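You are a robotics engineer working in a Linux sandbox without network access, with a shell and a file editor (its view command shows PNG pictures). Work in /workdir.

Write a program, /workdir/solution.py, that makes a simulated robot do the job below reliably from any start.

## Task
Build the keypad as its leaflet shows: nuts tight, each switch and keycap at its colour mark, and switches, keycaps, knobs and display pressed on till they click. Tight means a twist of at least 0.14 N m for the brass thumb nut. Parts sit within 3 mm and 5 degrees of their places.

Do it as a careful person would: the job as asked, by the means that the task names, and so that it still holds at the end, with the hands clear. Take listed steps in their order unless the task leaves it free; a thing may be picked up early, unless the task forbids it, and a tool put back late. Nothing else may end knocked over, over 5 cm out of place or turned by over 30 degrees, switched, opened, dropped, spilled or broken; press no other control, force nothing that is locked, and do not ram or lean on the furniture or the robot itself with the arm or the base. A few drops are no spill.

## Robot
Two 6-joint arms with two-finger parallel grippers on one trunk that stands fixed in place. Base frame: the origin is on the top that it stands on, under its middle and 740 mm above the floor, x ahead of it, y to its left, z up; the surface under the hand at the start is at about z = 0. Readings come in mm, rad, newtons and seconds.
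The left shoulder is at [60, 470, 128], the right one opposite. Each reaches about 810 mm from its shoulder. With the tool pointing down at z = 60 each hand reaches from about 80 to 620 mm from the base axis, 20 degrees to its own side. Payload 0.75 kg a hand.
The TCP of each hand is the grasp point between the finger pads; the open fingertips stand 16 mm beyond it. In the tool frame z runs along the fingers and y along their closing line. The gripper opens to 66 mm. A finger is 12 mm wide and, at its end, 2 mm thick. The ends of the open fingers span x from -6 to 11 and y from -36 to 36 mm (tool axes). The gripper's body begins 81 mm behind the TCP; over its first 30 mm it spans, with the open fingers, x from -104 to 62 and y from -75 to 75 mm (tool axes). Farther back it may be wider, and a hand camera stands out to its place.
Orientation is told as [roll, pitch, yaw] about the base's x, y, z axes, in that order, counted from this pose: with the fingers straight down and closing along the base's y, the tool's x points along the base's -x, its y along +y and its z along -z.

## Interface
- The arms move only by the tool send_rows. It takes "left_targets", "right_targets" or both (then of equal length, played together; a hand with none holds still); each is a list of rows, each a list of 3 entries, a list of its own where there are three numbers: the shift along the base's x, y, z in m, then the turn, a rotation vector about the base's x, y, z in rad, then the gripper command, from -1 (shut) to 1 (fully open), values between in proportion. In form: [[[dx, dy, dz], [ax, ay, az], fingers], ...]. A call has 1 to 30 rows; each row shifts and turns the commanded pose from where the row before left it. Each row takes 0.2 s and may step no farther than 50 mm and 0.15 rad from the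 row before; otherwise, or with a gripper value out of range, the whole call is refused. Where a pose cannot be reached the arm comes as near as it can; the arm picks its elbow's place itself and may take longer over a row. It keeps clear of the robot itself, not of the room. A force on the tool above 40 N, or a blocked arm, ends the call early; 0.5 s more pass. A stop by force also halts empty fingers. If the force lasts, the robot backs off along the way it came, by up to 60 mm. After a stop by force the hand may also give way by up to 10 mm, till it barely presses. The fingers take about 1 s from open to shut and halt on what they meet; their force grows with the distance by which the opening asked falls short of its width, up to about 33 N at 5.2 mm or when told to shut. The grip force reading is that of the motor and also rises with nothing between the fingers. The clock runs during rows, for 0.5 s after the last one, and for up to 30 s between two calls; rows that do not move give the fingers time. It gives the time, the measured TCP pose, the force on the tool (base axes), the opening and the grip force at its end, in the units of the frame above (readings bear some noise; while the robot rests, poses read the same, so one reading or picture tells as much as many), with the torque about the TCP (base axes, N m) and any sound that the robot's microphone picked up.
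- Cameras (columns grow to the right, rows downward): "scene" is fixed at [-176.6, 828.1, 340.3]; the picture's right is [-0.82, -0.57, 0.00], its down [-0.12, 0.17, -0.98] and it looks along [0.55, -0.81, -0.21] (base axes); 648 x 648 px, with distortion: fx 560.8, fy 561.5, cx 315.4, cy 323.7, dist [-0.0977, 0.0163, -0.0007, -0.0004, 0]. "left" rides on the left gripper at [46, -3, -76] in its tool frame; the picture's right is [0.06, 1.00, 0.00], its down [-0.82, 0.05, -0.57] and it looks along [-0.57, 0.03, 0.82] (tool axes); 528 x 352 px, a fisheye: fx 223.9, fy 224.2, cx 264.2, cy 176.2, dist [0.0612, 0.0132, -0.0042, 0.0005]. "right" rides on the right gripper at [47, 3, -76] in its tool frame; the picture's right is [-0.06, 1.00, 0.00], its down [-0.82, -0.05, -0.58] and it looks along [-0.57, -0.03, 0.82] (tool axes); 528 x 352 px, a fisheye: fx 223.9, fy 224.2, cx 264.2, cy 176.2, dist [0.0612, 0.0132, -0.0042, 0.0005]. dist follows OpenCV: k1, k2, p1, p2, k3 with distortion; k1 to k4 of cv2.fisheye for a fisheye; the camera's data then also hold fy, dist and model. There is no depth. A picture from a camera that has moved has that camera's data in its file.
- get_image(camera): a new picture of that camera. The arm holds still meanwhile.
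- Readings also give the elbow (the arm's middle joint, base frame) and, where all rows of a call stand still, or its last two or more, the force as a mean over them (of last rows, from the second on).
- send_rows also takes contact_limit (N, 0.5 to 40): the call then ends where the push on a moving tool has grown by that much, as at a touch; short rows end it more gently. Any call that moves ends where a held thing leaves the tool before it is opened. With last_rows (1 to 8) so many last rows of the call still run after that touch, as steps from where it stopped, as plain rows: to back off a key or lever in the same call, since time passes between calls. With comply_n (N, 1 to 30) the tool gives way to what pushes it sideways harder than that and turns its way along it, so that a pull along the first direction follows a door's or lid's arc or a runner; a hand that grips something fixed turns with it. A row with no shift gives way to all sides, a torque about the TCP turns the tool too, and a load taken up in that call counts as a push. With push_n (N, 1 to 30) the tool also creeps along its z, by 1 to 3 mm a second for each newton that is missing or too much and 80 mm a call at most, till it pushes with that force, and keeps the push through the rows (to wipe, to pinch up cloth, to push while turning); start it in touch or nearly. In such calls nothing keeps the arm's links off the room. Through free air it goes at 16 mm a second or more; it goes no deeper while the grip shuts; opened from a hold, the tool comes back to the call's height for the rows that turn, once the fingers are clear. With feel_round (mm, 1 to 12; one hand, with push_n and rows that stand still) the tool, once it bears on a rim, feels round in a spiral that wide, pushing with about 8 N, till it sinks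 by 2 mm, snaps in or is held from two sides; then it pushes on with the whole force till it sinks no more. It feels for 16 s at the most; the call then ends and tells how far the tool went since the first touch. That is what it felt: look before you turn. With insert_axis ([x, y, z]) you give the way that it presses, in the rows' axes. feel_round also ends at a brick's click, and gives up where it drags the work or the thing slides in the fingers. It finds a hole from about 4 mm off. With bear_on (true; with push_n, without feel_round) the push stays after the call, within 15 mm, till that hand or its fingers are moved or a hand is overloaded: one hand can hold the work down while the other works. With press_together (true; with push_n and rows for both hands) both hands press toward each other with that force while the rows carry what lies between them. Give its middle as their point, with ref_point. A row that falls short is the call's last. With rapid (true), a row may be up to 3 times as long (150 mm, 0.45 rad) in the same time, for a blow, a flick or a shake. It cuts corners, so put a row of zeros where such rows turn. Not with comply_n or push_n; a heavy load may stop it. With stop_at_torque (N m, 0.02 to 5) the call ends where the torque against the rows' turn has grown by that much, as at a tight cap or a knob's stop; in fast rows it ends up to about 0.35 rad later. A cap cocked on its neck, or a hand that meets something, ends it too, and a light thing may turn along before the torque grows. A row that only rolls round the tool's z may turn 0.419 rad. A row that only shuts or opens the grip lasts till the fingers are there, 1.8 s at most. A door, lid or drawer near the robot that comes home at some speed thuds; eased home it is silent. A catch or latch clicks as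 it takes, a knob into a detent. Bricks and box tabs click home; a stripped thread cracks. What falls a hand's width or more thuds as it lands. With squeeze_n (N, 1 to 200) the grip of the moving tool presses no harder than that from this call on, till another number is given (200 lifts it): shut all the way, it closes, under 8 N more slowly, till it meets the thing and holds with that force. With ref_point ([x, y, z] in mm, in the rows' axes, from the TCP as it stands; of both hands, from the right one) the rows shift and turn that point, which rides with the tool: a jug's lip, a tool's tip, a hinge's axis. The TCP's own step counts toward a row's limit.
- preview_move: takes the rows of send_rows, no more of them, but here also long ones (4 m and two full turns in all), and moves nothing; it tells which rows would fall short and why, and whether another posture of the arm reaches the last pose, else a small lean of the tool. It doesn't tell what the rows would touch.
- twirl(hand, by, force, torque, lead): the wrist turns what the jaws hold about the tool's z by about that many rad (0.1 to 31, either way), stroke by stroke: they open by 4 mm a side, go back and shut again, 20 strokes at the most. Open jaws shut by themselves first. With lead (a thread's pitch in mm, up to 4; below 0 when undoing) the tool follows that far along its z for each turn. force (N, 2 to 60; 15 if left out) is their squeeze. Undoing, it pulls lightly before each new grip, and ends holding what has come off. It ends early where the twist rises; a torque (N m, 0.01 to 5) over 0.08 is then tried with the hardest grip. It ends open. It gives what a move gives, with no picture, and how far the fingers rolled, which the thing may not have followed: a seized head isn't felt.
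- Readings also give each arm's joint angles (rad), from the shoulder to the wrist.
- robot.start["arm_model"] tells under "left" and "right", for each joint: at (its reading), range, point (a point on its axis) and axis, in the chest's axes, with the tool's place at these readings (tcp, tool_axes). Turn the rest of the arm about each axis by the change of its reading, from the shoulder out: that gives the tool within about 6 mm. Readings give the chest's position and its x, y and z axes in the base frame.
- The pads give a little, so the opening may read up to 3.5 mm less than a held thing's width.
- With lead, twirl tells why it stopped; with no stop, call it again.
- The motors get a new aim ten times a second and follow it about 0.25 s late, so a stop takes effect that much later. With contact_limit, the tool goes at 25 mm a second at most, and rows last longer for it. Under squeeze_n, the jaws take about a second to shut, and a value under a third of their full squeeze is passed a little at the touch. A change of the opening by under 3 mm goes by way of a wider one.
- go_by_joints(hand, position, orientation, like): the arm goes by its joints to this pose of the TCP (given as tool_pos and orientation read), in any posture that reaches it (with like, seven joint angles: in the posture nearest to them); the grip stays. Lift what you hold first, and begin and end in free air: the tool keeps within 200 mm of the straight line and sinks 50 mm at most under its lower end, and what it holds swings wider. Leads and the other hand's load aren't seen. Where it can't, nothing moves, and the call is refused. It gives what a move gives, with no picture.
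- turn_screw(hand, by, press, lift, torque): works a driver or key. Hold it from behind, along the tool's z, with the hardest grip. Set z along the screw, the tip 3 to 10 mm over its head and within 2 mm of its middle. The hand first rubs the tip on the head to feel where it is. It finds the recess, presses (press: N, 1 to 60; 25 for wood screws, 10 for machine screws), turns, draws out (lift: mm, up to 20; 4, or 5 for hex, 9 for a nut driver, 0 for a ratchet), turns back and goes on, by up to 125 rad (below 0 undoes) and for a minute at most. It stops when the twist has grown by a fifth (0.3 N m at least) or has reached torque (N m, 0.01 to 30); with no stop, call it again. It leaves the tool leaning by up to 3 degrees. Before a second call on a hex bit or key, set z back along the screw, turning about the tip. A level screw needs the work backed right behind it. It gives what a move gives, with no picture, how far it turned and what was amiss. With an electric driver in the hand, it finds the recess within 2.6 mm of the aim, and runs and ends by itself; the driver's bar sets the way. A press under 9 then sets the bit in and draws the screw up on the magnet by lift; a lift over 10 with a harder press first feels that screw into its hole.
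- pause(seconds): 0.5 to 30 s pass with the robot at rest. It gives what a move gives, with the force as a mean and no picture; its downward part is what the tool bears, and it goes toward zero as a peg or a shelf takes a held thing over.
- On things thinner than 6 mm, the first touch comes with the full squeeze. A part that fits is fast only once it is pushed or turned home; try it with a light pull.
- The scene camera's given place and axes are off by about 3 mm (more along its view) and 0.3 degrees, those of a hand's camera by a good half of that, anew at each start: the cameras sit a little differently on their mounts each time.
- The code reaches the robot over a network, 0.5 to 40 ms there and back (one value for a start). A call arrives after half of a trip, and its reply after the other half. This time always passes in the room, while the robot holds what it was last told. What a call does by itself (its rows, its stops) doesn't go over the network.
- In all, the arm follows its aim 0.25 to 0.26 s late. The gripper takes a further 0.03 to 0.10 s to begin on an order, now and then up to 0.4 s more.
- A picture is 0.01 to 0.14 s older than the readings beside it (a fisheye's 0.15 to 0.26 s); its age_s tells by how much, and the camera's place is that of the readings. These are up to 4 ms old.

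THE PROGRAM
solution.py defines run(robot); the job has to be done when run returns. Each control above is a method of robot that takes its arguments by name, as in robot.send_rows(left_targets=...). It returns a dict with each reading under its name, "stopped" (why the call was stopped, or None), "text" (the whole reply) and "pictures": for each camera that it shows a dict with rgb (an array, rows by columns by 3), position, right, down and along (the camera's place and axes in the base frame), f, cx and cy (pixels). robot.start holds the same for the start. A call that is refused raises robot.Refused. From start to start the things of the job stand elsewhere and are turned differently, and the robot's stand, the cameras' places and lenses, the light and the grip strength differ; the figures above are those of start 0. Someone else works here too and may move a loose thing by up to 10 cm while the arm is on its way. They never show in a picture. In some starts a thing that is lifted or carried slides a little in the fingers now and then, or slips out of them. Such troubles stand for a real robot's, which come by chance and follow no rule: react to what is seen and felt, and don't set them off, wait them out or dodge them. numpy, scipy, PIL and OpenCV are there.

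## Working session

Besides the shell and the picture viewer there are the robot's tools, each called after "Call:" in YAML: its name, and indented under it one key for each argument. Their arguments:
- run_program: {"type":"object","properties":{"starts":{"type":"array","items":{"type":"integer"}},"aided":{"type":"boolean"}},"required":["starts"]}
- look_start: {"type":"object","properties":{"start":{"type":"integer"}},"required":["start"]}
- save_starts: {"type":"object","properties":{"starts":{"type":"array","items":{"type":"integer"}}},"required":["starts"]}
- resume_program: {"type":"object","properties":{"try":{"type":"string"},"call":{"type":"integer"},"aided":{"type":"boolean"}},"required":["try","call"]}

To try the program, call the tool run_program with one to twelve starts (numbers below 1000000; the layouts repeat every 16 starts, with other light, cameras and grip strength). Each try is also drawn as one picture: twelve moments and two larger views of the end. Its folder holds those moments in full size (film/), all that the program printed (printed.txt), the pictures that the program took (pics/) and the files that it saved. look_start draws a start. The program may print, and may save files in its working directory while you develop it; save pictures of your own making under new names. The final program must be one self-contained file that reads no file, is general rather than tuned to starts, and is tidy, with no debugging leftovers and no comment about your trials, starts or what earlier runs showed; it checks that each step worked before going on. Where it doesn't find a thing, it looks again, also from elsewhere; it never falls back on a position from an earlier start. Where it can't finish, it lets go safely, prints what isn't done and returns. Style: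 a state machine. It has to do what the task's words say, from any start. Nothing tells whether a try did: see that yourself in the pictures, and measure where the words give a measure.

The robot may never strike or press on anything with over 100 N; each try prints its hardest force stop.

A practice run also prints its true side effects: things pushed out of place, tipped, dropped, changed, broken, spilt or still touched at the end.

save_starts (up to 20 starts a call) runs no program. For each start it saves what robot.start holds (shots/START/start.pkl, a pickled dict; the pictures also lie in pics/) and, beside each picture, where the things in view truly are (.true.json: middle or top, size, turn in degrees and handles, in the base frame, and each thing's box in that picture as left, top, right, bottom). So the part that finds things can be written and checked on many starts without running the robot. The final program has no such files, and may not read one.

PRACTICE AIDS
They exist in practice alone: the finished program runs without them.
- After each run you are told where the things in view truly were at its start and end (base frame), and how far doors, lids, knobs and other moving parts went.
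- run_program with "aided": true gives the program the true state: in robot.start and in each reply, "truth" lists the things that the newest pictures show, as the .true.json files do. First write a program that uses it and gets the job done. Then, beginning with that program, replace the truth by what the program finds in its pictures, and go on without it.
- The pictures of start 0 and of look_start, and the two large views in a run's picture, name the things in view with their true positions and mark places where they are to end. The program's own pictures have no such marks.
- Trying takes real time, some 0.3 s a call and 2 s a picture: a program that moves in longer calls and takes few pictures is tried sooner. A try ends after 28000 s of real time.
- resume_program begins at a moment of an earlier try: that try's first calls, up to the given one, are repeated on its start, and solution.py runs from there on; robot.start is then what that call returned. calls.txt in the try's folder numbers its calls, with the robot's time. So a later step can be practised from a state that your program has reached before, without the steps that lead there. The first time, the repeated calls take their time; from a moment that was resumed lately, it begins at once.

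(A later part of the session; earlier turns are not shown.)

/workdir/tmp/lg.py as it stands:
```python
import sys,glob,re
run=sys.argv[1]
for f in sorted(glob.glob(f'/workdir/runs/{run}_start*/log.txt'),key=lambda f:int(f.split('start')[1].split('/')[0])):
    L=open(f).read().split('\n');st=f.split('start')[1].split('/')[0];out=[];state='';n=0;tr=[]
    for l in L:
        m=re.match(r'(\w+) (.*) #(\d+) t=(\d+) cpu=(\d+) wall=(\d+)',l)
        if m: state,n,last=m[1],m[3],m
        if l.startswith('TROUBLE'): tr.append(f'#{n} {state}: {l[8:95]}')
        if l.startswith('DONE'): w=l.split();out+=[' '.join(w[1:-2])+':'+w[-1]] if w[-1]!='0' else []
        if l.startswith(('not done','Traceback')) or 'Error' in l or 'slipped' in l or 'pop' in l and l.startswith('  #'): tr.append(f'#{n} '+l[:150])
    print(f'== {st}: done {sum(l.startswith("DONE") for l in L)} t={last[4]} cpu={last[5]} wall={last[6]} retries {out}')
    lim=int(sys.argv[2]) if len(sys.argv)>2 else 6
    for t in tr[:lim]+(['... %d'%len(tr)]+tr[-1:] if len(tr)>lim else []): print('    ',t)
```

Call:
run_program:
  starts: [131,132,133,134,135,136,137,138,139,140,141,142]
  aided: true

```text
start 131: the program ran to its end; ended at 1556 s after 768 calls; force stops 0; side effects: none; picture: runs/033_start131/film.png
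truly, at the start (base frame, mm): keypad case middle [427.0, 59.0, 20.0], turned -77.0 degrees; keypad circuit board middle [248.0, 290.0, 29.0], turned -90.0 degrees; damper frame middle [329.0, 290.0, 22.0], turned -90.0 degrees; switch plate middle [392.0, 290.0, 21.0], turned -90.0 degrees; brass thumb nut middle [388.0, -111.0, 15.0], turned 173.0 degrees; red key switch middle [267.0, -272.0, 15.0], turned -69.0 degrees; brown key switch middle [234.0, -145.0, 15.0], turned -156.0 degrees; blue key switch middle [253.0, -390.0, 15.0], turned -90.0 degrees; white key switch middle [220.0, -242.0, 15.0], turned -159.0 degrees; green key switch middle [186.0, -335.0, 15.0], turned 176.0 degrees; yellow key switch middle [245.0, -190.0, 15.0], turned 17.0 degrees; red keycap middle [307.0, -201.0, 13.0], turned -90.0 degrees; brown keycap middle [331.0, -355.0, 13.0], turned -91.0 degrees; blue keycap middle [307.0, -250.0, 13.0], turned -90.0 degrees; white keycap middle [288.0, -424.0, 11.0], turned 165.0 degrees; green keycap middle [341.0, -81.0, 13.0], turned -99.0 degrees
truly, at the end (base frame, mm): keypad case middle [319.0, -9.0, 20.0], turned -29.0 degrees; keypad circuit board middle [318.0, -11.0, 29.0], turned -29.0 degrees; damper frame middle [312.0, -23.0, 23.0], turned -29.0 degrees; switch plate middle [311.0, -24.0, 26.0], turned -29.0 degrees; brass thumb nut middle [245.0, 14.0, 33.0], turned 70.0 degrees; brass thumb nut middle [378.0, -60.0, 33.0], turned 68.0 degrees; red key switch middle [267.0, -272.0, 15.0], turned -69.0 degrees; brown key switch middle [234.0, -145.0, 15.0], turned -156.0 degrees; white key switch middle [220.0, -242.0, 15.0], turned -159.0 degrees; green key switch middle [186.0, -335.0, 15.0], turned 176.0 degrees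; yellow key switch middle [245.0, -190.0, 15.0], turned 17.0 degrees; red keycap middle [307.0, -201.0, 13.0], turned -90.0 degrees; brown keycap middle [331.0, -355.0, 13.0], turned -91.0 degrees; blue keycap middle [307.0, -250.0, 13.0], turned -90.0 degrees; white keycap middle [288.0, -424.0, 11.0], turned 165.0 degrees; yellow keycap middle [307.0, -298.0, 13.0], turned -90.0 degrees

start 132: the program ran to its end; ended at 1599 s after 685 calls; force stops 0; side effects: none; picture: runs/033_start132/film.png
truly, at the start (base frame, mm): keypad case middle [288.0, 9.0, 19.0], turned -5.0 degrees; keypad circuit board middle [279.0, 287.0, 29.0], turned -92.0 degrees; damper frame middle [360.0, 284.0, 22.0], turned -92.0 degrees; switch plate middle [423.0, 282.0, 21.0], turned -92.0 degrees; brass thumb nut middle [417.0, -147.0, 15.0], turned 44.0 degrees; brass thumb nut middle [377.0, -224.0, 15.0], turned -92.0 degrees; red key switch middle [235.0, -300.0, 15.0], turned -6.0 degrees; brown key switch middle [221.0, -156.0, 15.0], turned -142.0 degrees; blue key switch middle [213.0, -400.0, 15.0], turned -20.0 degrees; white key switch middle [180.0, -230.0, 7.0], turned -12.0 degrees; green key switch middle [185.0, -349.0, 8.0], turned 97.0 degrees; yellow key switch middle [203.0, -194.0, 15.0], turned -149.0 degrees; red keycap middle [320.0, -206.0, 13.0], turned -92.0 degrees; brown keycap middle [314.0, -351.0, 13.0], turned -92.0 degrees; blue keycap middle [318.0, -254.0, 13.0], turned -92.0 degrees; white keycap middle [277.0, -382.0, 13.0], turned -102.0 degrees
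truly, at the end (base frame, mm): keypad case middle [337.0, -20.0, 20.0], turned -37.0 degrees; keypad circuit board middle [336.0, -22.0, 29.0], turned -37.0 degrees; damper frame middle [329.0, -32.0, 23.0], turned -37.0 degrees; switch plate middle [328.0, -33.0, 26.0], turned -37.0 degrees; brass thumb nut middle [417.0, -147.0, 15.0], turned 44.0 degrees; brass thumb nut middle [377.0, -224.0, 15.0], turned -92.0 degrees; red key switch middle [290.0, -4.0, 29.0], turned 143.0 degrees; brown key switch middle [268.0, -208.0, 16.0], turned 121.0 degrees; blue key switch middle [321.0, -27.0, 29.0], turned -38.0 degrees; white key switch middle [180.0, -230.0, 7.0], turned -12.0 degrees; green key switch middle [185.0, -349.0, 8.0], turned 97.0 degrees; yellow key switch middle [203.0, -194.0, 15.0], turned -149.0 degrees; red keycap middle [320.0, -206.0, 13.0], turned -92.0 degrees; brown keycap middle [314.0, -351.0, 13.0], turned -92.0 degrees; blue keycap middle [318.0, -254.0, 13.0], turned -92.0 degrees; white keycap middle [277.0, -382.0, 13.0], turned -102.0 degrees

start 133: the program ran to its end; ended at 1654 s after 706 calls; force stops 0; side effects: none; picture: runs/033_start133/film.png
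truly, at the start (base frame, mm): keypad case middle [231.0, -15.0, 20.0], turned 152.0 degrees; keypad circuit board middle [198.0, 290.0, 29.0], turned -90.0 degrees; damper frame middle [279.0, 290.0, 22.0], turned -90.0 degrees; switch plate middle [342.0, 290.0, 21.0], turned -90.0 degrees; brass thumb nut middle [360.0, -168.0, 15.0], turned -109.0 degrees; brass thumb nut middle [411.0, -218.0, 15.0], turned -177.0 degrees; red key switch middle [203.0, -296.0, 15.0], turned -90.0 degrees; brown key switch middle [203.0, -155.0, 15.0], turned -90.0 degrees; blue key switch middle [221.0, -399.0, 15.0], turned 47.0 degrees; white key switch middle [180.0, -265.0, 15.0], turned 8.0 degrees; green key switch middle [195.0, -350.0, 15.0], turned 177.0 degrees; yellow key switch middle [238.0, -185.0, 15.0], turned -106.0 degrees; red keycap middle [298.0, -181.0, 13.0], turned 71.0 degrees; brown keycap middle [257.0, -347.0, 13.0], turned -90.0 degrees; blue keycap middle [257.0, -250.0, 13.0], turned -90.0 degrees; white keycap middle [285.0, -430.0, 9.0], turned -57.0 degrees
truly, at the end (base frame, mm): keypad case middle [284.0, -14.0, 20.0], turned 135.0 degrees; keypad circuit board middle [285.0, -13.0, 29.0], turned 135.0 degrees; damper frame middle [295.0, -3.0, 23.0], turned 135.0 degrees; switch plate middle [294.0, -4.0, 26.0], turned 135.0 degrees; brass thumb nut middle [360.0, -168.0, 15.0], turned -109.0 degrees; brass thumb nut middle [411.0, -218.0, 15.0], turned -177.0 degrees; red key switch middle [327.0, -38.0, 29.0], turned -135.0 degrees; brown key switch middle [314.0, -24.0, 29.0], turned 135.0 degrees; blue key switch middle [252.0, -234.0, 15.0], turned 1.0 degrees; white key switch middle [180.0, -265.0, 15.0], turned 8.0 degrees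; green key switch middle [195.0, -350.0, 15.0], turned 177.0 degrees; yellow key switch middle [238.0, -185.0, 15.0], turned -106.0 degrees; red keycap middle [298.0, -181.0, 13.0], turned 71.0 degrees; brown keycap middle [257.0, -347.0, 13.0], turned -90.0 degrees; white keycap middle [285.0, -430.0, 9.0], turned -57.0 degrees; green keycap middle [257.0, -153.0, 13.0], turned -90.0 degrees

start 134: the program ran to its end; ended at 1698 s after 801 calls; force stops 1, the hardest at 43 N; side effects: none; picture: runs/033_start134/film.png
truly, at the start (base frame, mm): keypad case middle [363.0, 10.0, 20.0], turned 3.0 degrees; keypad circuit board middle [457.0, 195.0, 17.0], turned -90.0 degrees; damper frame middle [329.0, 290.0, 22.0], turned -90.0 degrees; switch plate middle [392.0, 290.0, 21.0], turned -90.0 degrees; brass thumb nut middle [440.0, -109.0, 15.0], turned 88.0 degrees; brass thumb nut middle [366.0, -204.0, 15.0], turned -142.0 degrees; red key switch middle [242.0, -296.0, 15.0], turned -124.0 degrees; brown key switch middle [281.0, -137.0, 15.0], turned -156.0 degrees; blue key switch middle [236.0, -447.0, 7.0], turned 67.0 degrees; white key switch middle [278.0, -254.0, 15.0], turned -30.0 degrees; green key switch middle [253.0, -343.0, 15.0], turned -90.0 degrees; yellow key switch middle [253.0, -202.0, 15.0], turned -90.0 degrees; red keycap middle [307.0, -201.0, 13.0], turned -90.0 degrees; brown keycap middle [307.0, -347.0, 13.0], turned -90.0 degrees; blue keycap middle [339.0, -275.0, 13.0], turned 108.0 degrees; white keycap middle [307.0, -395.0, 13.0], turned -90.0 degrees
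truly, at the end (base frame, mm): keypad case middle [315.0, -36.0, 20.0], turned -26.0 degrees; keypad circuit board middle [313.0, -37.0, 29.0], turned -26.0 degrees; switch plate middle [307.0, -49.0, 26.0], turned -26.0 degrees; brass thumb nut middle [440.0, -109.0, 15.0], turned 88.0 degrees; brass thumb nut middle [240.0, -16.0, 33.0], turned 110.0 degrees; red key switch middle [265.0, -28.0, 29.0], turned -26.0 degrees; brown key switch middle [281.0, -137.0, 15.0], turned -156.0 degrees; blue key switch middle [236.0, -447.0, 7.0], turned 67.0 degrees; white key switch middle [278.0, -254.0, 15.0], turned -30.0 degrees; green key switch middle [253.0, -343.0, 15.0], turned -90.0 degrees; yellow key switch middle [350.0, -69.0, 29.0], turned -115.0 degrees; red keycap middle [307.0, -201.0, 13.0], turned -90.0 degrees; brown keycap middle [307.0, -347.0, 13.0], turned -90.0 degrees; blue keycap middle [339.0, -275.0, 13.0], turned 108.0 degrees; white keycap middle [307.0, -395.0, 13.0], turned -90.0 degrees; green keycap middle [332.0, -154.0, 13.0], turned 106.0 degrees

start 135: the program ran to its end; ended at 1548 s after 792 calls; force stops 0; side effects: none; picture: runs/033_start135/film.png
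truly, at the start (base frame, mm): keypad case middle [257.0, 10.0, 20.0], turned -90.0 degrees; keypad circuit board middle [487.0, 79.0, 17.0], turned -98.0 degrees; damper frame middle [329.0, 290.0, 22.0], turned -90.0 degrees; switch plate middle [392.0, 290.0, 21.0], turned -90.0 degrees; brass thumb nut middle [348.0, -130.0, 15.0], turned 45.0 degrees; brass thumb nut middle [365.0, -217.0, 15.0], turned -90.0 degrees; red key switch middle [174.0, -260.0, 7.0], turned -178.0 degrees; brown key switch middle [99.0, -39.0, 7.0], turned -41.0 degrees; blue key switch middle [227.0, -411.0, 15.0], turned -160.0 degrees; white key switch middle [216.0, -240.0, 15.0], turned -13.0 degrees; green key switch middle [241.0, -332.0, 15.0], turned 64.0 degrees; yellow key switch middle [204.0, -164.0, 15.0], turned -136.0 degrees; red keycap middle [294.0, -209.0, 13.0], turned 35.0 degrees; brown keycap middle [326.0, -339.0, 13.0], turned 68.0 degrees; blue keycap middle [307.0, -250.0, 13.0], turned -90.0 degrees; white keycap middle [326.0, -398.0, 13.0], turned 178.0 degrees
truly, at the end (base frame, mm): keypad case middle [301.0, -29.0, 20.0], turned -32.0 degrees; keypad circuit board middle [301.0, -30.0, 29.0], turned -32.0 degrees; damper frame middle [294.0, -41.0, 23.0], turned -32.0 degrees; switch plate middle [293.0, -41.0, 26.0], turned -32.0 degrees; brass thumb nut middle [229.0, -1.0, 33.0], turned 30.0 degrees; brass thumb nut middle [357.0, -82.0, 33.0], turned -39.0 degrees; red key switch middle [174.0, -260.0, 7.0], turned -178.0 degrees; brown key switch middle [99.0, -39.0, 7.0], turned -41.0 degrees; blue key switch middle [285.0, -36.0, 31.0], turned -33.0 degrees; white key switch middle [301.0, -46.0, 29.0], turned 148.0 degrees; green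 key switch middle [241.0, -332.0, 15.0], turned 64.0 degrees; yellow key switch middle [204.0, -164.0, 15.0], turned -136.0 degrees; red keycap middle [294.0, -209.0, 13.0], turned 35.0 degrees; brown keycap middle [326.0, -339.0, 13.0], turned 68.0 degrees; blue keycap middle [285.0, -36.0, 39.0], turned 58.0 degrees; white keycap middle [301.0, -46.0, 38.0], turned 147.0 degrees

start 136: the program ran to its end; ended at 1525 s after 622 calls; force stops 0; side effects: none; picture: runs/033_start136/film.png
truly, at the start (base frame, mm): keypad case middle [411.0, 25.0, 20.0], turned 91.0 degrees; keypad circuit board middle [248.0, 290.0, 29.0], turned -90.0 degrees; damper frame middle [329.0, 290.0, 22.0], turned -90.0 degrees; switch plate middle [392.0, 290.0, 21.0], turned -90.0 degrees; brass thumb nut middle [412.0, -149.0, 15.0], turned -32.0 degrees; brass thumb nut middle [389.0, -231.0, 15.0], turned -108.0 degrees; red key switch middle [241.0, -309.0, 15.0], turned -72.0 degrees; brown key switch middle [157.0, -57.0, 7.0], turned -66.0 degrees; blue key switch middle [206.0, -442.0, 7.0], turned -85.0 degrees; white key switch middle [271.0, -253.0, 15.0], turned 30.0 degrees; green key switch middle [250.0, -389.0, 15.0], turned 136.0 degrees; yellow key switch middle [218.0, -160.0, 15.0], turned -57.0 degrees; red keycap middle [287.0, -189.0, 13.0], turned 65.0 degrees; brown keycap middle [307.0, -347.0, 13.0], turned -90.0 degrees; blue keycap middle [341.0, -247.0, 13.0], turned 102.0 degrees; white keycap middle [293.0, -419.0, 13.0], turned -55.0 degrees
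truly, at the end (base frame, mm): keypad case middle [304.0, -14.0, 20.0], turned 145.0 degrees; keypad circuit board middle [305.0, -12.0, 29.0], turned 145.0 degrees; damper frame middle [312.0, -2.0, 23.0], turned 145.0 degrees; switch plate middle [313.0, -1.0, 26.0], turned 145.0 degrees; brass thumb nut middle [412.0, -149.0, 15.0], turned -32.0 degrees; brass thumb nut middle [389.0, -231.0, 15.0], turned -108.0 degrees; red key switch middle [352.0, -29.0, 29.0], turned -125.0 degrees; brown key switch middle [336.0, -18.0, 29.0], turned -35.0 degrees; blue key switch middle [320.0, -7.0, 29.0], turned -125.0 degrees; white key switch middle [305.0, 4.0, 29.0], turned 145.0 degrees; green key switch middle [289.0, 15.0, 29.0], turned -125.0 degrees; yellow key switch middle [218.0, -160.0, 15.0], turned -57.0 degrees; red keycap middle [287.0, -189.0, 13.0], turned 65.0 degrees; brown keycap middle [307.0, -347.0, 13.0], turned -90.0 degrees; blue keycap middle [341.0, -247.0, 13.0], turned 102.0 degrees; white keycap middle [293.0, -419.0, 13.0], turned -55.0 degrees

start 137: the program ran to its end; ended at 1573 s after 642 calls; force stops 0; side effects: none; picture: runs/033_start137/film.png
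truly, at the start (base frame, mm): keypad case middle [276.0, 50.0, 19.0], turned -178.0 degrees; keypad circuit board middle [261.0, 281.0, 29.0], turned -90.0 degrees; damper frame middle [342.0, 280.0, 22.0], turned -90.0 degrees; switch plate middle [406.0, 280.0, 21.0], turned -90.0 degrees; brass thumb nut middle [426.0, -167.0, 15.0], turned -129.0 degrees; brass thumb nut middle [433.0, -245.0, 15.0], turned 22.0 degrees; red key switch middle [262.0, -288.0, 15.0], turned 32.0 degrees; brown key switch middle [234.0, -162.0, 15.0], turned 7.0 degrees; blue key switch middle [210.0, -421.0, 15.0], turned 7.0 degrees; white key switch middle [219.0, -271.0, 15.0], turned -134.0 degrees; green key switch middle [250.0, -339.0, 15.0], turned -128.0 degrees; yellow key switch middle [281.0, -211.0, 15.0], turned 93.0 degrees; red keycap middle [330.0, -214.0, 13.0], turned 156.0 degrees; brown keycap middle [316.0, -357.0, 13.0], turned -90.0 degrees; blue keycap middle [316.0, -260.0, 13.0], turned -90.0 degrees; white keycap middle [402.0, -521.0, 5.0], turned 120.0 degrees
truly, at the end (base frame, mm): keypad case middle [329.0, -13.0, 20.0], turned 154.0 degrees; keypad circuit board middle [330.0, -12.0, 29.0], turned 154.0 degrees; damper frame middle [336.0, 0.0, 23.0], turned 154.0 degrees; switch plate middle [335.0, 0.0, 26.0], turned 154.0 degrees; brass thumb nut middle [426.0, -167.0, 15.0], turned -129.0 degrees; brass thumb nut middle [433.0, -245.0, 15.0], turned 22.0 degrees; red key switch middle [378.0, -21.0, 29.0], turned -26.0 degrees; brown key switch middle [361.0, -13.0, 29.0], turned -26.0 degrees; blue key switch middle [344.0, -4.0, 29.0], turned -26.0 degrees; green key switch middle [250.0, -339.0, 15.0], turned -128.0 degrees;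 yellow key switch middle [280.0, -212.0, 15.0], turned 94.0 degrees; red keycap middle [330.0, -214.0, 13.0], turned 156.0 degrees; brown keycap middle [408.0, -356.0, 13.0], turned -89.0 degrees; blue keycap middle [316.0, -260.0, 13.0], turned -90.0 degrees; white keycap middle [402.0, -521.0, 5.0], turned 120.0 degrees; green keycap middle [317.0, -163.0, 13.0], turned -90.0 degrees

start 138: the program ran to its end; ended at 1573 s after 701 calls; force stops 0; side effects: none; picture: runs/033_start138/film.png
truly, at the start (base frame, mm): keypad case middle [287.0, 45.0, 20.0], turned -8.0 degrees; keypad circuit board middle [240.0, 290.0, 29.0], turned -90.0 degrees; damper frame middle [321.0, 290.0, 22.0], turned -90.0 degrees; switch plate middle [385.0, 290.0, 21.0], turned -90.0 degrees; brass thumb nut middle [367.0, -104.0, 15.0], turned 89.0 degrees; brass thumb nut middle [419.0, -201.0, 15.0], turned 9.0 degrees; red key switch middle [242.0, -296.0, 15.0], turned -90.0 degrees; brown key switch middle [223.0, -135.0, 15.0], turned 22.0 degrees; blue key switch middle [218.0, -374.0, 15.0], turned 115.0 degrees; white key switch middle [242.0, -249.0, 15.0], turned -90.0 degrees; green key switch middle [242.0, -343.0, 15.0], turned -90.0 degrees; yellow key switch middle [243.0, -202.0, 15.0], turned -90.0 degrees; red keycap middle [329.0, -196.0, 13.0], turned -38.0 degrees; brown keycap middle [282.0, -348.0, 13.0], turned 91.0 degrees; blue keycap middle [315.0, -237.0, 13.0], turned 91.0 degrees; white keycap middle [310.0, -384.0, 13.0], turned 18.0 degrees
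truly, at the end (base frame, mm): keypad case middle [299.0, -18.0, 20.0], turned -25.0 degrees; keypad circuit board middle [297.0, -19.0, 29.0], turned -26.0 degrees; damper frame middle [292.0, -31.0, 23.0], turned -26.0 degrees; switch plate middle [293.0, -32.0, 26.0], turned -25.0 degrees; brass thumb nut middle [290.0, -169.0, 15.0], turned 90.0 degrees; brass thumb nut middle [224.0, 1.0, 33.0], turned -26.0 degrees; red key switch middle [250.0, -11.0, 29.0], turned 64.0 degrees; brown key switch middle [223.0, -135.0, 15.0], turned 22.0 degrees; blue key switch middle [218.0, -374.0, 15.0], turned 115.0 degrees; white key switch middle [242.0, -249.0, 15.0], turned -90.0 degrees; green key switch middle [242.0, -343.0, 15.0], turned -90.0 degrees; yellow key switch middle [336.0, -51.0, 29.0], turned -115.0 degrees; red keycap middle [329.0, -196.0, 13.0], turned -38.0 degrees; brown keycap middle [282.0, -348.0, 13.0], turned 91.0 degrees; blue keycap middle [315.0, -237.0, 13.0], turned 91.0 degrees; white keycap middle [310.0, -384.0, 13.0], turned 18.0 degrees

start 139: the program ran to its end; ended at 1532 s after 772 calls; force stops 0; side effects: none; picture: runs/033_start139/film.png
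truly, at the start (base frame, mm): keypad case middle [402.0, -40.0, 20.0], turned -150.0 degrees; keypad circuit board middle [266.0, 287.0, 29.0], turned -90.0 degrees; damper frame middle [347.0, 287.0, 22.0], turned -90.0 degrees; switch plate middle [410.0, 287.0, 21.0], turned -90.0 degrees; brass thumb nut middle [384.0, -168.0, 15.0], turned -90.0 degrees; brass thumb nut middle [377.0, -229.0, 15.0], turned 76.0 degrees; red key switch middle [273.0, -299.0, 15.0], turned -90.0 degrees; brown key switch middle [100.0, -51.0, 7.0], turned -128.0 degrees; blue key switch middle [175.0, -382.0, 7.0], turned -3.0 degrees; white key switch middle [165.0, -185.0, 7.0], turned -78.0 degrees; red keycap middle [327.0, -205.0, 13.0], turned -90.0 degrees; brown keycap middle [307.0, -347.0, 13.0], turned 43.0 degrees; blue keycap middle [327.0, -253.0, 13.0], turned -90.0 degrees; white keycap middle [327.0, -399.0, 13.0], turned -90.0 degrees; green keycap middle [326.0, -156.0, 13.0], turned -90.0 degrees; yellow keycap middle [327.0, -302.0, 13.0], turned -90.0 degrees
truly, at the end (base frame, mm): keypad case middle [324.0, -11.0, 20.0], turned 150.0 degrees; keypad circuit board middle [325.0, -9.0, 29.0], turned 150.0 degrees; damper frame middle [332.0, 2.0, 23.0], turned 150.0 degrees; switch plate middle [332.0, 2.0, 26.0], turned 150.0 degrees; brass thumb nut middle [398.0, -37.0, 33.0], turned -18.0 degrees; brass thumb nut middle [266.0, 40.0, 33.0], turned -39.0 degrees; red key switch middle [273.0, -299.0, 15.0], turned -90.0 degrees; brown key switch middle [100.0, -51.0, 7.0], turned -128.0 degrees; blue key switch middle [340.0, -3.0, 29.0], turned -30.0 degrees; white key switch middle [324.0, 7.0, 29.0], turned 60.0 degrees; green key switch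 middle [36.0, -263.0, 7.0], turned -17.0 degrees; yellow key switch middle [39.0, -140.0, 7.0], turned 6.0 degrees; red keycap middle [327.0, -205.0, 13.0], turned -90.0 degrees; brown keycap middle [307.0, -347.0, 13.0], turned 43.0 degrees; blue keycap middle [340.0, -3.0, 38.0], turned -121.0 degrees; white keycap middle [324.0, 7.0, 38.0], turned 59.0 degrees

start 140: the program ran to its end; ended at 1517 s after 623 calls; force stops 0; side effects: none; picture: runs/033_start140/film.png
truly, at the start (base frame, mm): keypad case middle [374.0, 2.0, 20.0], turned -10.0 degrees; keypad circuit board middle [248.0, 290.0, 29.0], turned -90.0 degrees; damper frame middle [329.0, 290.0, 22.0], turned -90.0 degrees; switch plate middle [393.0, 290.0, 21.0], turned -90.0 degrees; brass thumb nut middle [394.0, -149.0, 15.0], turned -34.0 degrees; brass thumb nut middle [363.0, -194.0, 15.0], turned -101.0 degrees; red key switch middle [211.0, -283.0, 15.0], turned 177.0 degrees; brown key switch middle [203.0, -132.0, 15.0], turned 27.0 degrees; blue key switch middle [232.0, -419.0, 15.0], turned -116.0 degrees; white key switch middle [200.0, -250.0, 15.0], turned -24.0 degrees; green key switch middle [209.0, -337.0, 15.0], turned -139.0 degrees; yellow key switch middle [173.0, -176.0, 8.0], turned 6.0 degrees; red keycap middle [307.0, -201.0, 13.0], turned -90.0 degrees; brown keycap middle [310.0, -337.0, 13.0], turned -10.0 degrees; blue keycap middle [307.0, -250.0, 13.0], turned -90.0 degrees; white keycap middle [342.0, -442.0, 5.0], turned 149.0 degrees
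truly, at the end (base frame, mm): keypad case middle [308.0, 2.0, 20.0], turned -31.0 degrees; keypad circuit board middle [306.0, 1.0, 29.0], turned -31.0 degrees; switch plate middle [299.0, -12.0, 26.0], turned -31.0 degrees; brass thumb nut middle [394.0, -149.0, 15.0], turned -34.0 degrees; brass thumb nut middle [363.0, -194.0, 15.0], turned -101.0 degrees; red key switch middle [259.0, 13.0, 29.0], turned -31.0 degrees; brown key switch middle [255.0, -222.0, 15.0], turned -59.0 degrees; blue key switch middle [291.0, -6.0, 29.0], turned 59.0 degrees; white key switch middle [200.0, -250.0, 15.0], turned -24.0 degrees; green key switch middle [209.0, -337.0, 15.0], turned -139.0 degrees; yellow key switch middle [104.0, -211.0, 8.0], turned 170.0 degrees; red keycap middle [307.0, -201.0, 13.0], turned -90.0 degrees; brown keycap middle [310.0, -337.0, 13.0], turned -10.0 degrees; blue keycap middle [307.0, -250.0, 13.0], turned -90.0 degrees; white keycap middle [342.0, -442.0, 5.0], turned 149.0 degrees; green keycap middle [341.0, -105.0, 13.0], turned 167.0 degrees

start 141: the program ran to its end; ended at 1510 s after 668 calls; force stops 0; side effects: none; picture: runs/033_start141/film.png
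truly, at the start (base frame, mm): keypad case middle [204.0, -45.0, 19.0], turned -180.0 degrees; keypad circuit board middle [248.0, 290.0, 29.0], turned -90.0 degrees; damper frame middle [329.0, 290.0, 22.0], turned -90.0 degrees; switch plate middle [392.0, 290.0, 21.0], turned -90.0 degrees; brass thumb nut middle [356.0, -130.0, 15.0], turned 153.0 degrees; brass thumb nut middle [365.0, -217.0, 15.0], turned -90.0 degrees; red key switch middle [169.0, -303.0, 8.0], turned 102.0 degrees; brown key switch middle [261.0, -134.0, 15.0], turned 170.0 degrees; blue key switch middle [148.0, -361.0, 7.0], turned -177.0 degrees; white key switch middle [232.0, -248.0, 15.0], turned 27.0 degrees; green key switch middle [228.0, -371.0, 15.0], turned 144.0 degrees; yellow key switch middle [186.0, -179.0, 15.0], turned 111.0 degrees; red keycap middle [307.0, -201.0, 13.0], turned -90.0 degrees; brown keycap middle [283.0, -332.0, 13.0], turned 89.0 degrees; blue keycap middle [307.0, -250.0, 13.0], turned -90.0 degrees; white keycap middle [206.0, -469.0, 5.0], turned -64.0 degrees
truly, at the end (base frame, mm): keypad case middle [321.0, -5.0, 20.0], turned 150.0 degrees; keypad circuit board middle [321.0, -3.0, 29.0], turned 149.0 degrees; switch plate middle [328.0, 8.0, 26.0], turned 149.0 degrees; brass thumb nut middle [356.0, -130.0, 15.0], turned 153.0 degrees; brass thumb nut middle [365.0, -217.0, 15.0], turned -90.0 degrees; red key switch middle [368.0, -16.0, 29.0], turned 59.0 degrees; brown key switch middle [352.0, -6.0, 29.0], turned 59.0 degrees; blue key switch middle [336.0, 3.0, 29.0], turned 60.0 degrees; white key switch middle [319.0, 13.0, 29.0], turned 149.0 degrees; green key switch middle [228.0, -371.0, 15.0], turned 144.0 degrees; yellow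 key switch middle [186.0, -179.0, 15.0], turned 111.0 degrees; red keycap middle [368.0, -16.0, 38.0], turned -121.0 degrees; brown keycap middle [415.0, -136.0, 13.0], turned 167.0 degrees; blue keycap middle [307.0, -250.0, 13.0], turned -90.0 degrees; white keycap middle [206.0, -469.0, 5.0], turned -64.0 degrees; green keycap middle [307.0, -153.0, 13.0], turned -90.0 degrees

start 142: the program ran to its end; ended at 1519 s after 664 calls; force stops 0; side effects: none; picture: runs/033_start142/film.png
truly, at the start (base frame, mm): keypad case middle [282.0, -21.0, 19.0], turned 172.0 degrees; keypad circuit board middle [151.0, 175.0, 9.0], turned -90.0 degrees; damper frame middle [329.0, 290.0, 22.0], turned -90.0 degrees; switch plate middle [392.0, 290.0, 21.0], turned -90.0 degrees; brass thumb nut middle [400.0, -176.0, 15.0], turned -178.0 degrees; brass thumb nut middle [365.0, -217.0, 15.0], turned -90.0 degrees; red key switch middle [256.0, -278.0, 15.0], turned 14.0 degrees; brown key switch middle [168.0, -155.0, 8.0], turned 125.0 degrees; blue key switch middle [268.0, -383.0, 15.0], turned -50.0 degrees; white key switch middle [223.0, -249.0, 15.0], turned 19.0 degrees; green key switch middle [122.0, -358.0, 7.0], turned 54.0 degrees; yellow key switch middle [177.0, -215.0, 7.0], turned 161.0 degrees; red keycap middle [327.0, -187.0, 13.0], turned -2.0 degrees; brown keycap middle [307.0, -347.0, 13.0], turned -90.0 degrees; blue keycap middle [307.0, -250.0, 13.0], turned -90.0 degrees; white keycap middle [333.0, -381.0, 13.0], turned -114.0 degrees
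truly, at the end (base frame, mm): keypad case middle [320.0, -1.0, 20.0], turned 157.0 degrees; keypad circuit board middle [321.0, 1.0, 29.0], turned 157.0 degrees; switch plate middle [325.0, 13.0, 26.0], turned 157.0 degrees; brass thumb nut middle [400.0, -176.0, 15.0], turned -178.0 degrees; brass thumb nut middle [365.0, -217.0, 15.0], turned -90.0 degrees; brown key switch middle [351.0, 1.0, 29.0], turned 67.0 degrees; blue key switch middle [334.0, 9.0, 29.0], turned -113.0 degrees; white key switch middle [316.0, 16.0, 29.0], turned 157.0 degrees; green key switch middle [122.0, -358.0, 7.0], turned 54.0 degrees; yellow key switch middle [177.0, -215.0, 7.0], turned 161.0 degrees; red keycap middle [369.0, -6.0, 38.0], turned -23.0 degrees; brown keycap middle [351.0, 1.0, 38.0], turned 157.0 degrees; blue keycap middle [299.0, -230.0, 16.0], turned -58.0 degrees; white keycap middle [333.0, -381.0, 13.0], turned -114.0 degrees; green keycap middle [299.0, -143.0, 13.0], turned -67.0 degrees; yellow keycap middle [310.0, -313.0, 13.0], turned 52.0 degrees
```

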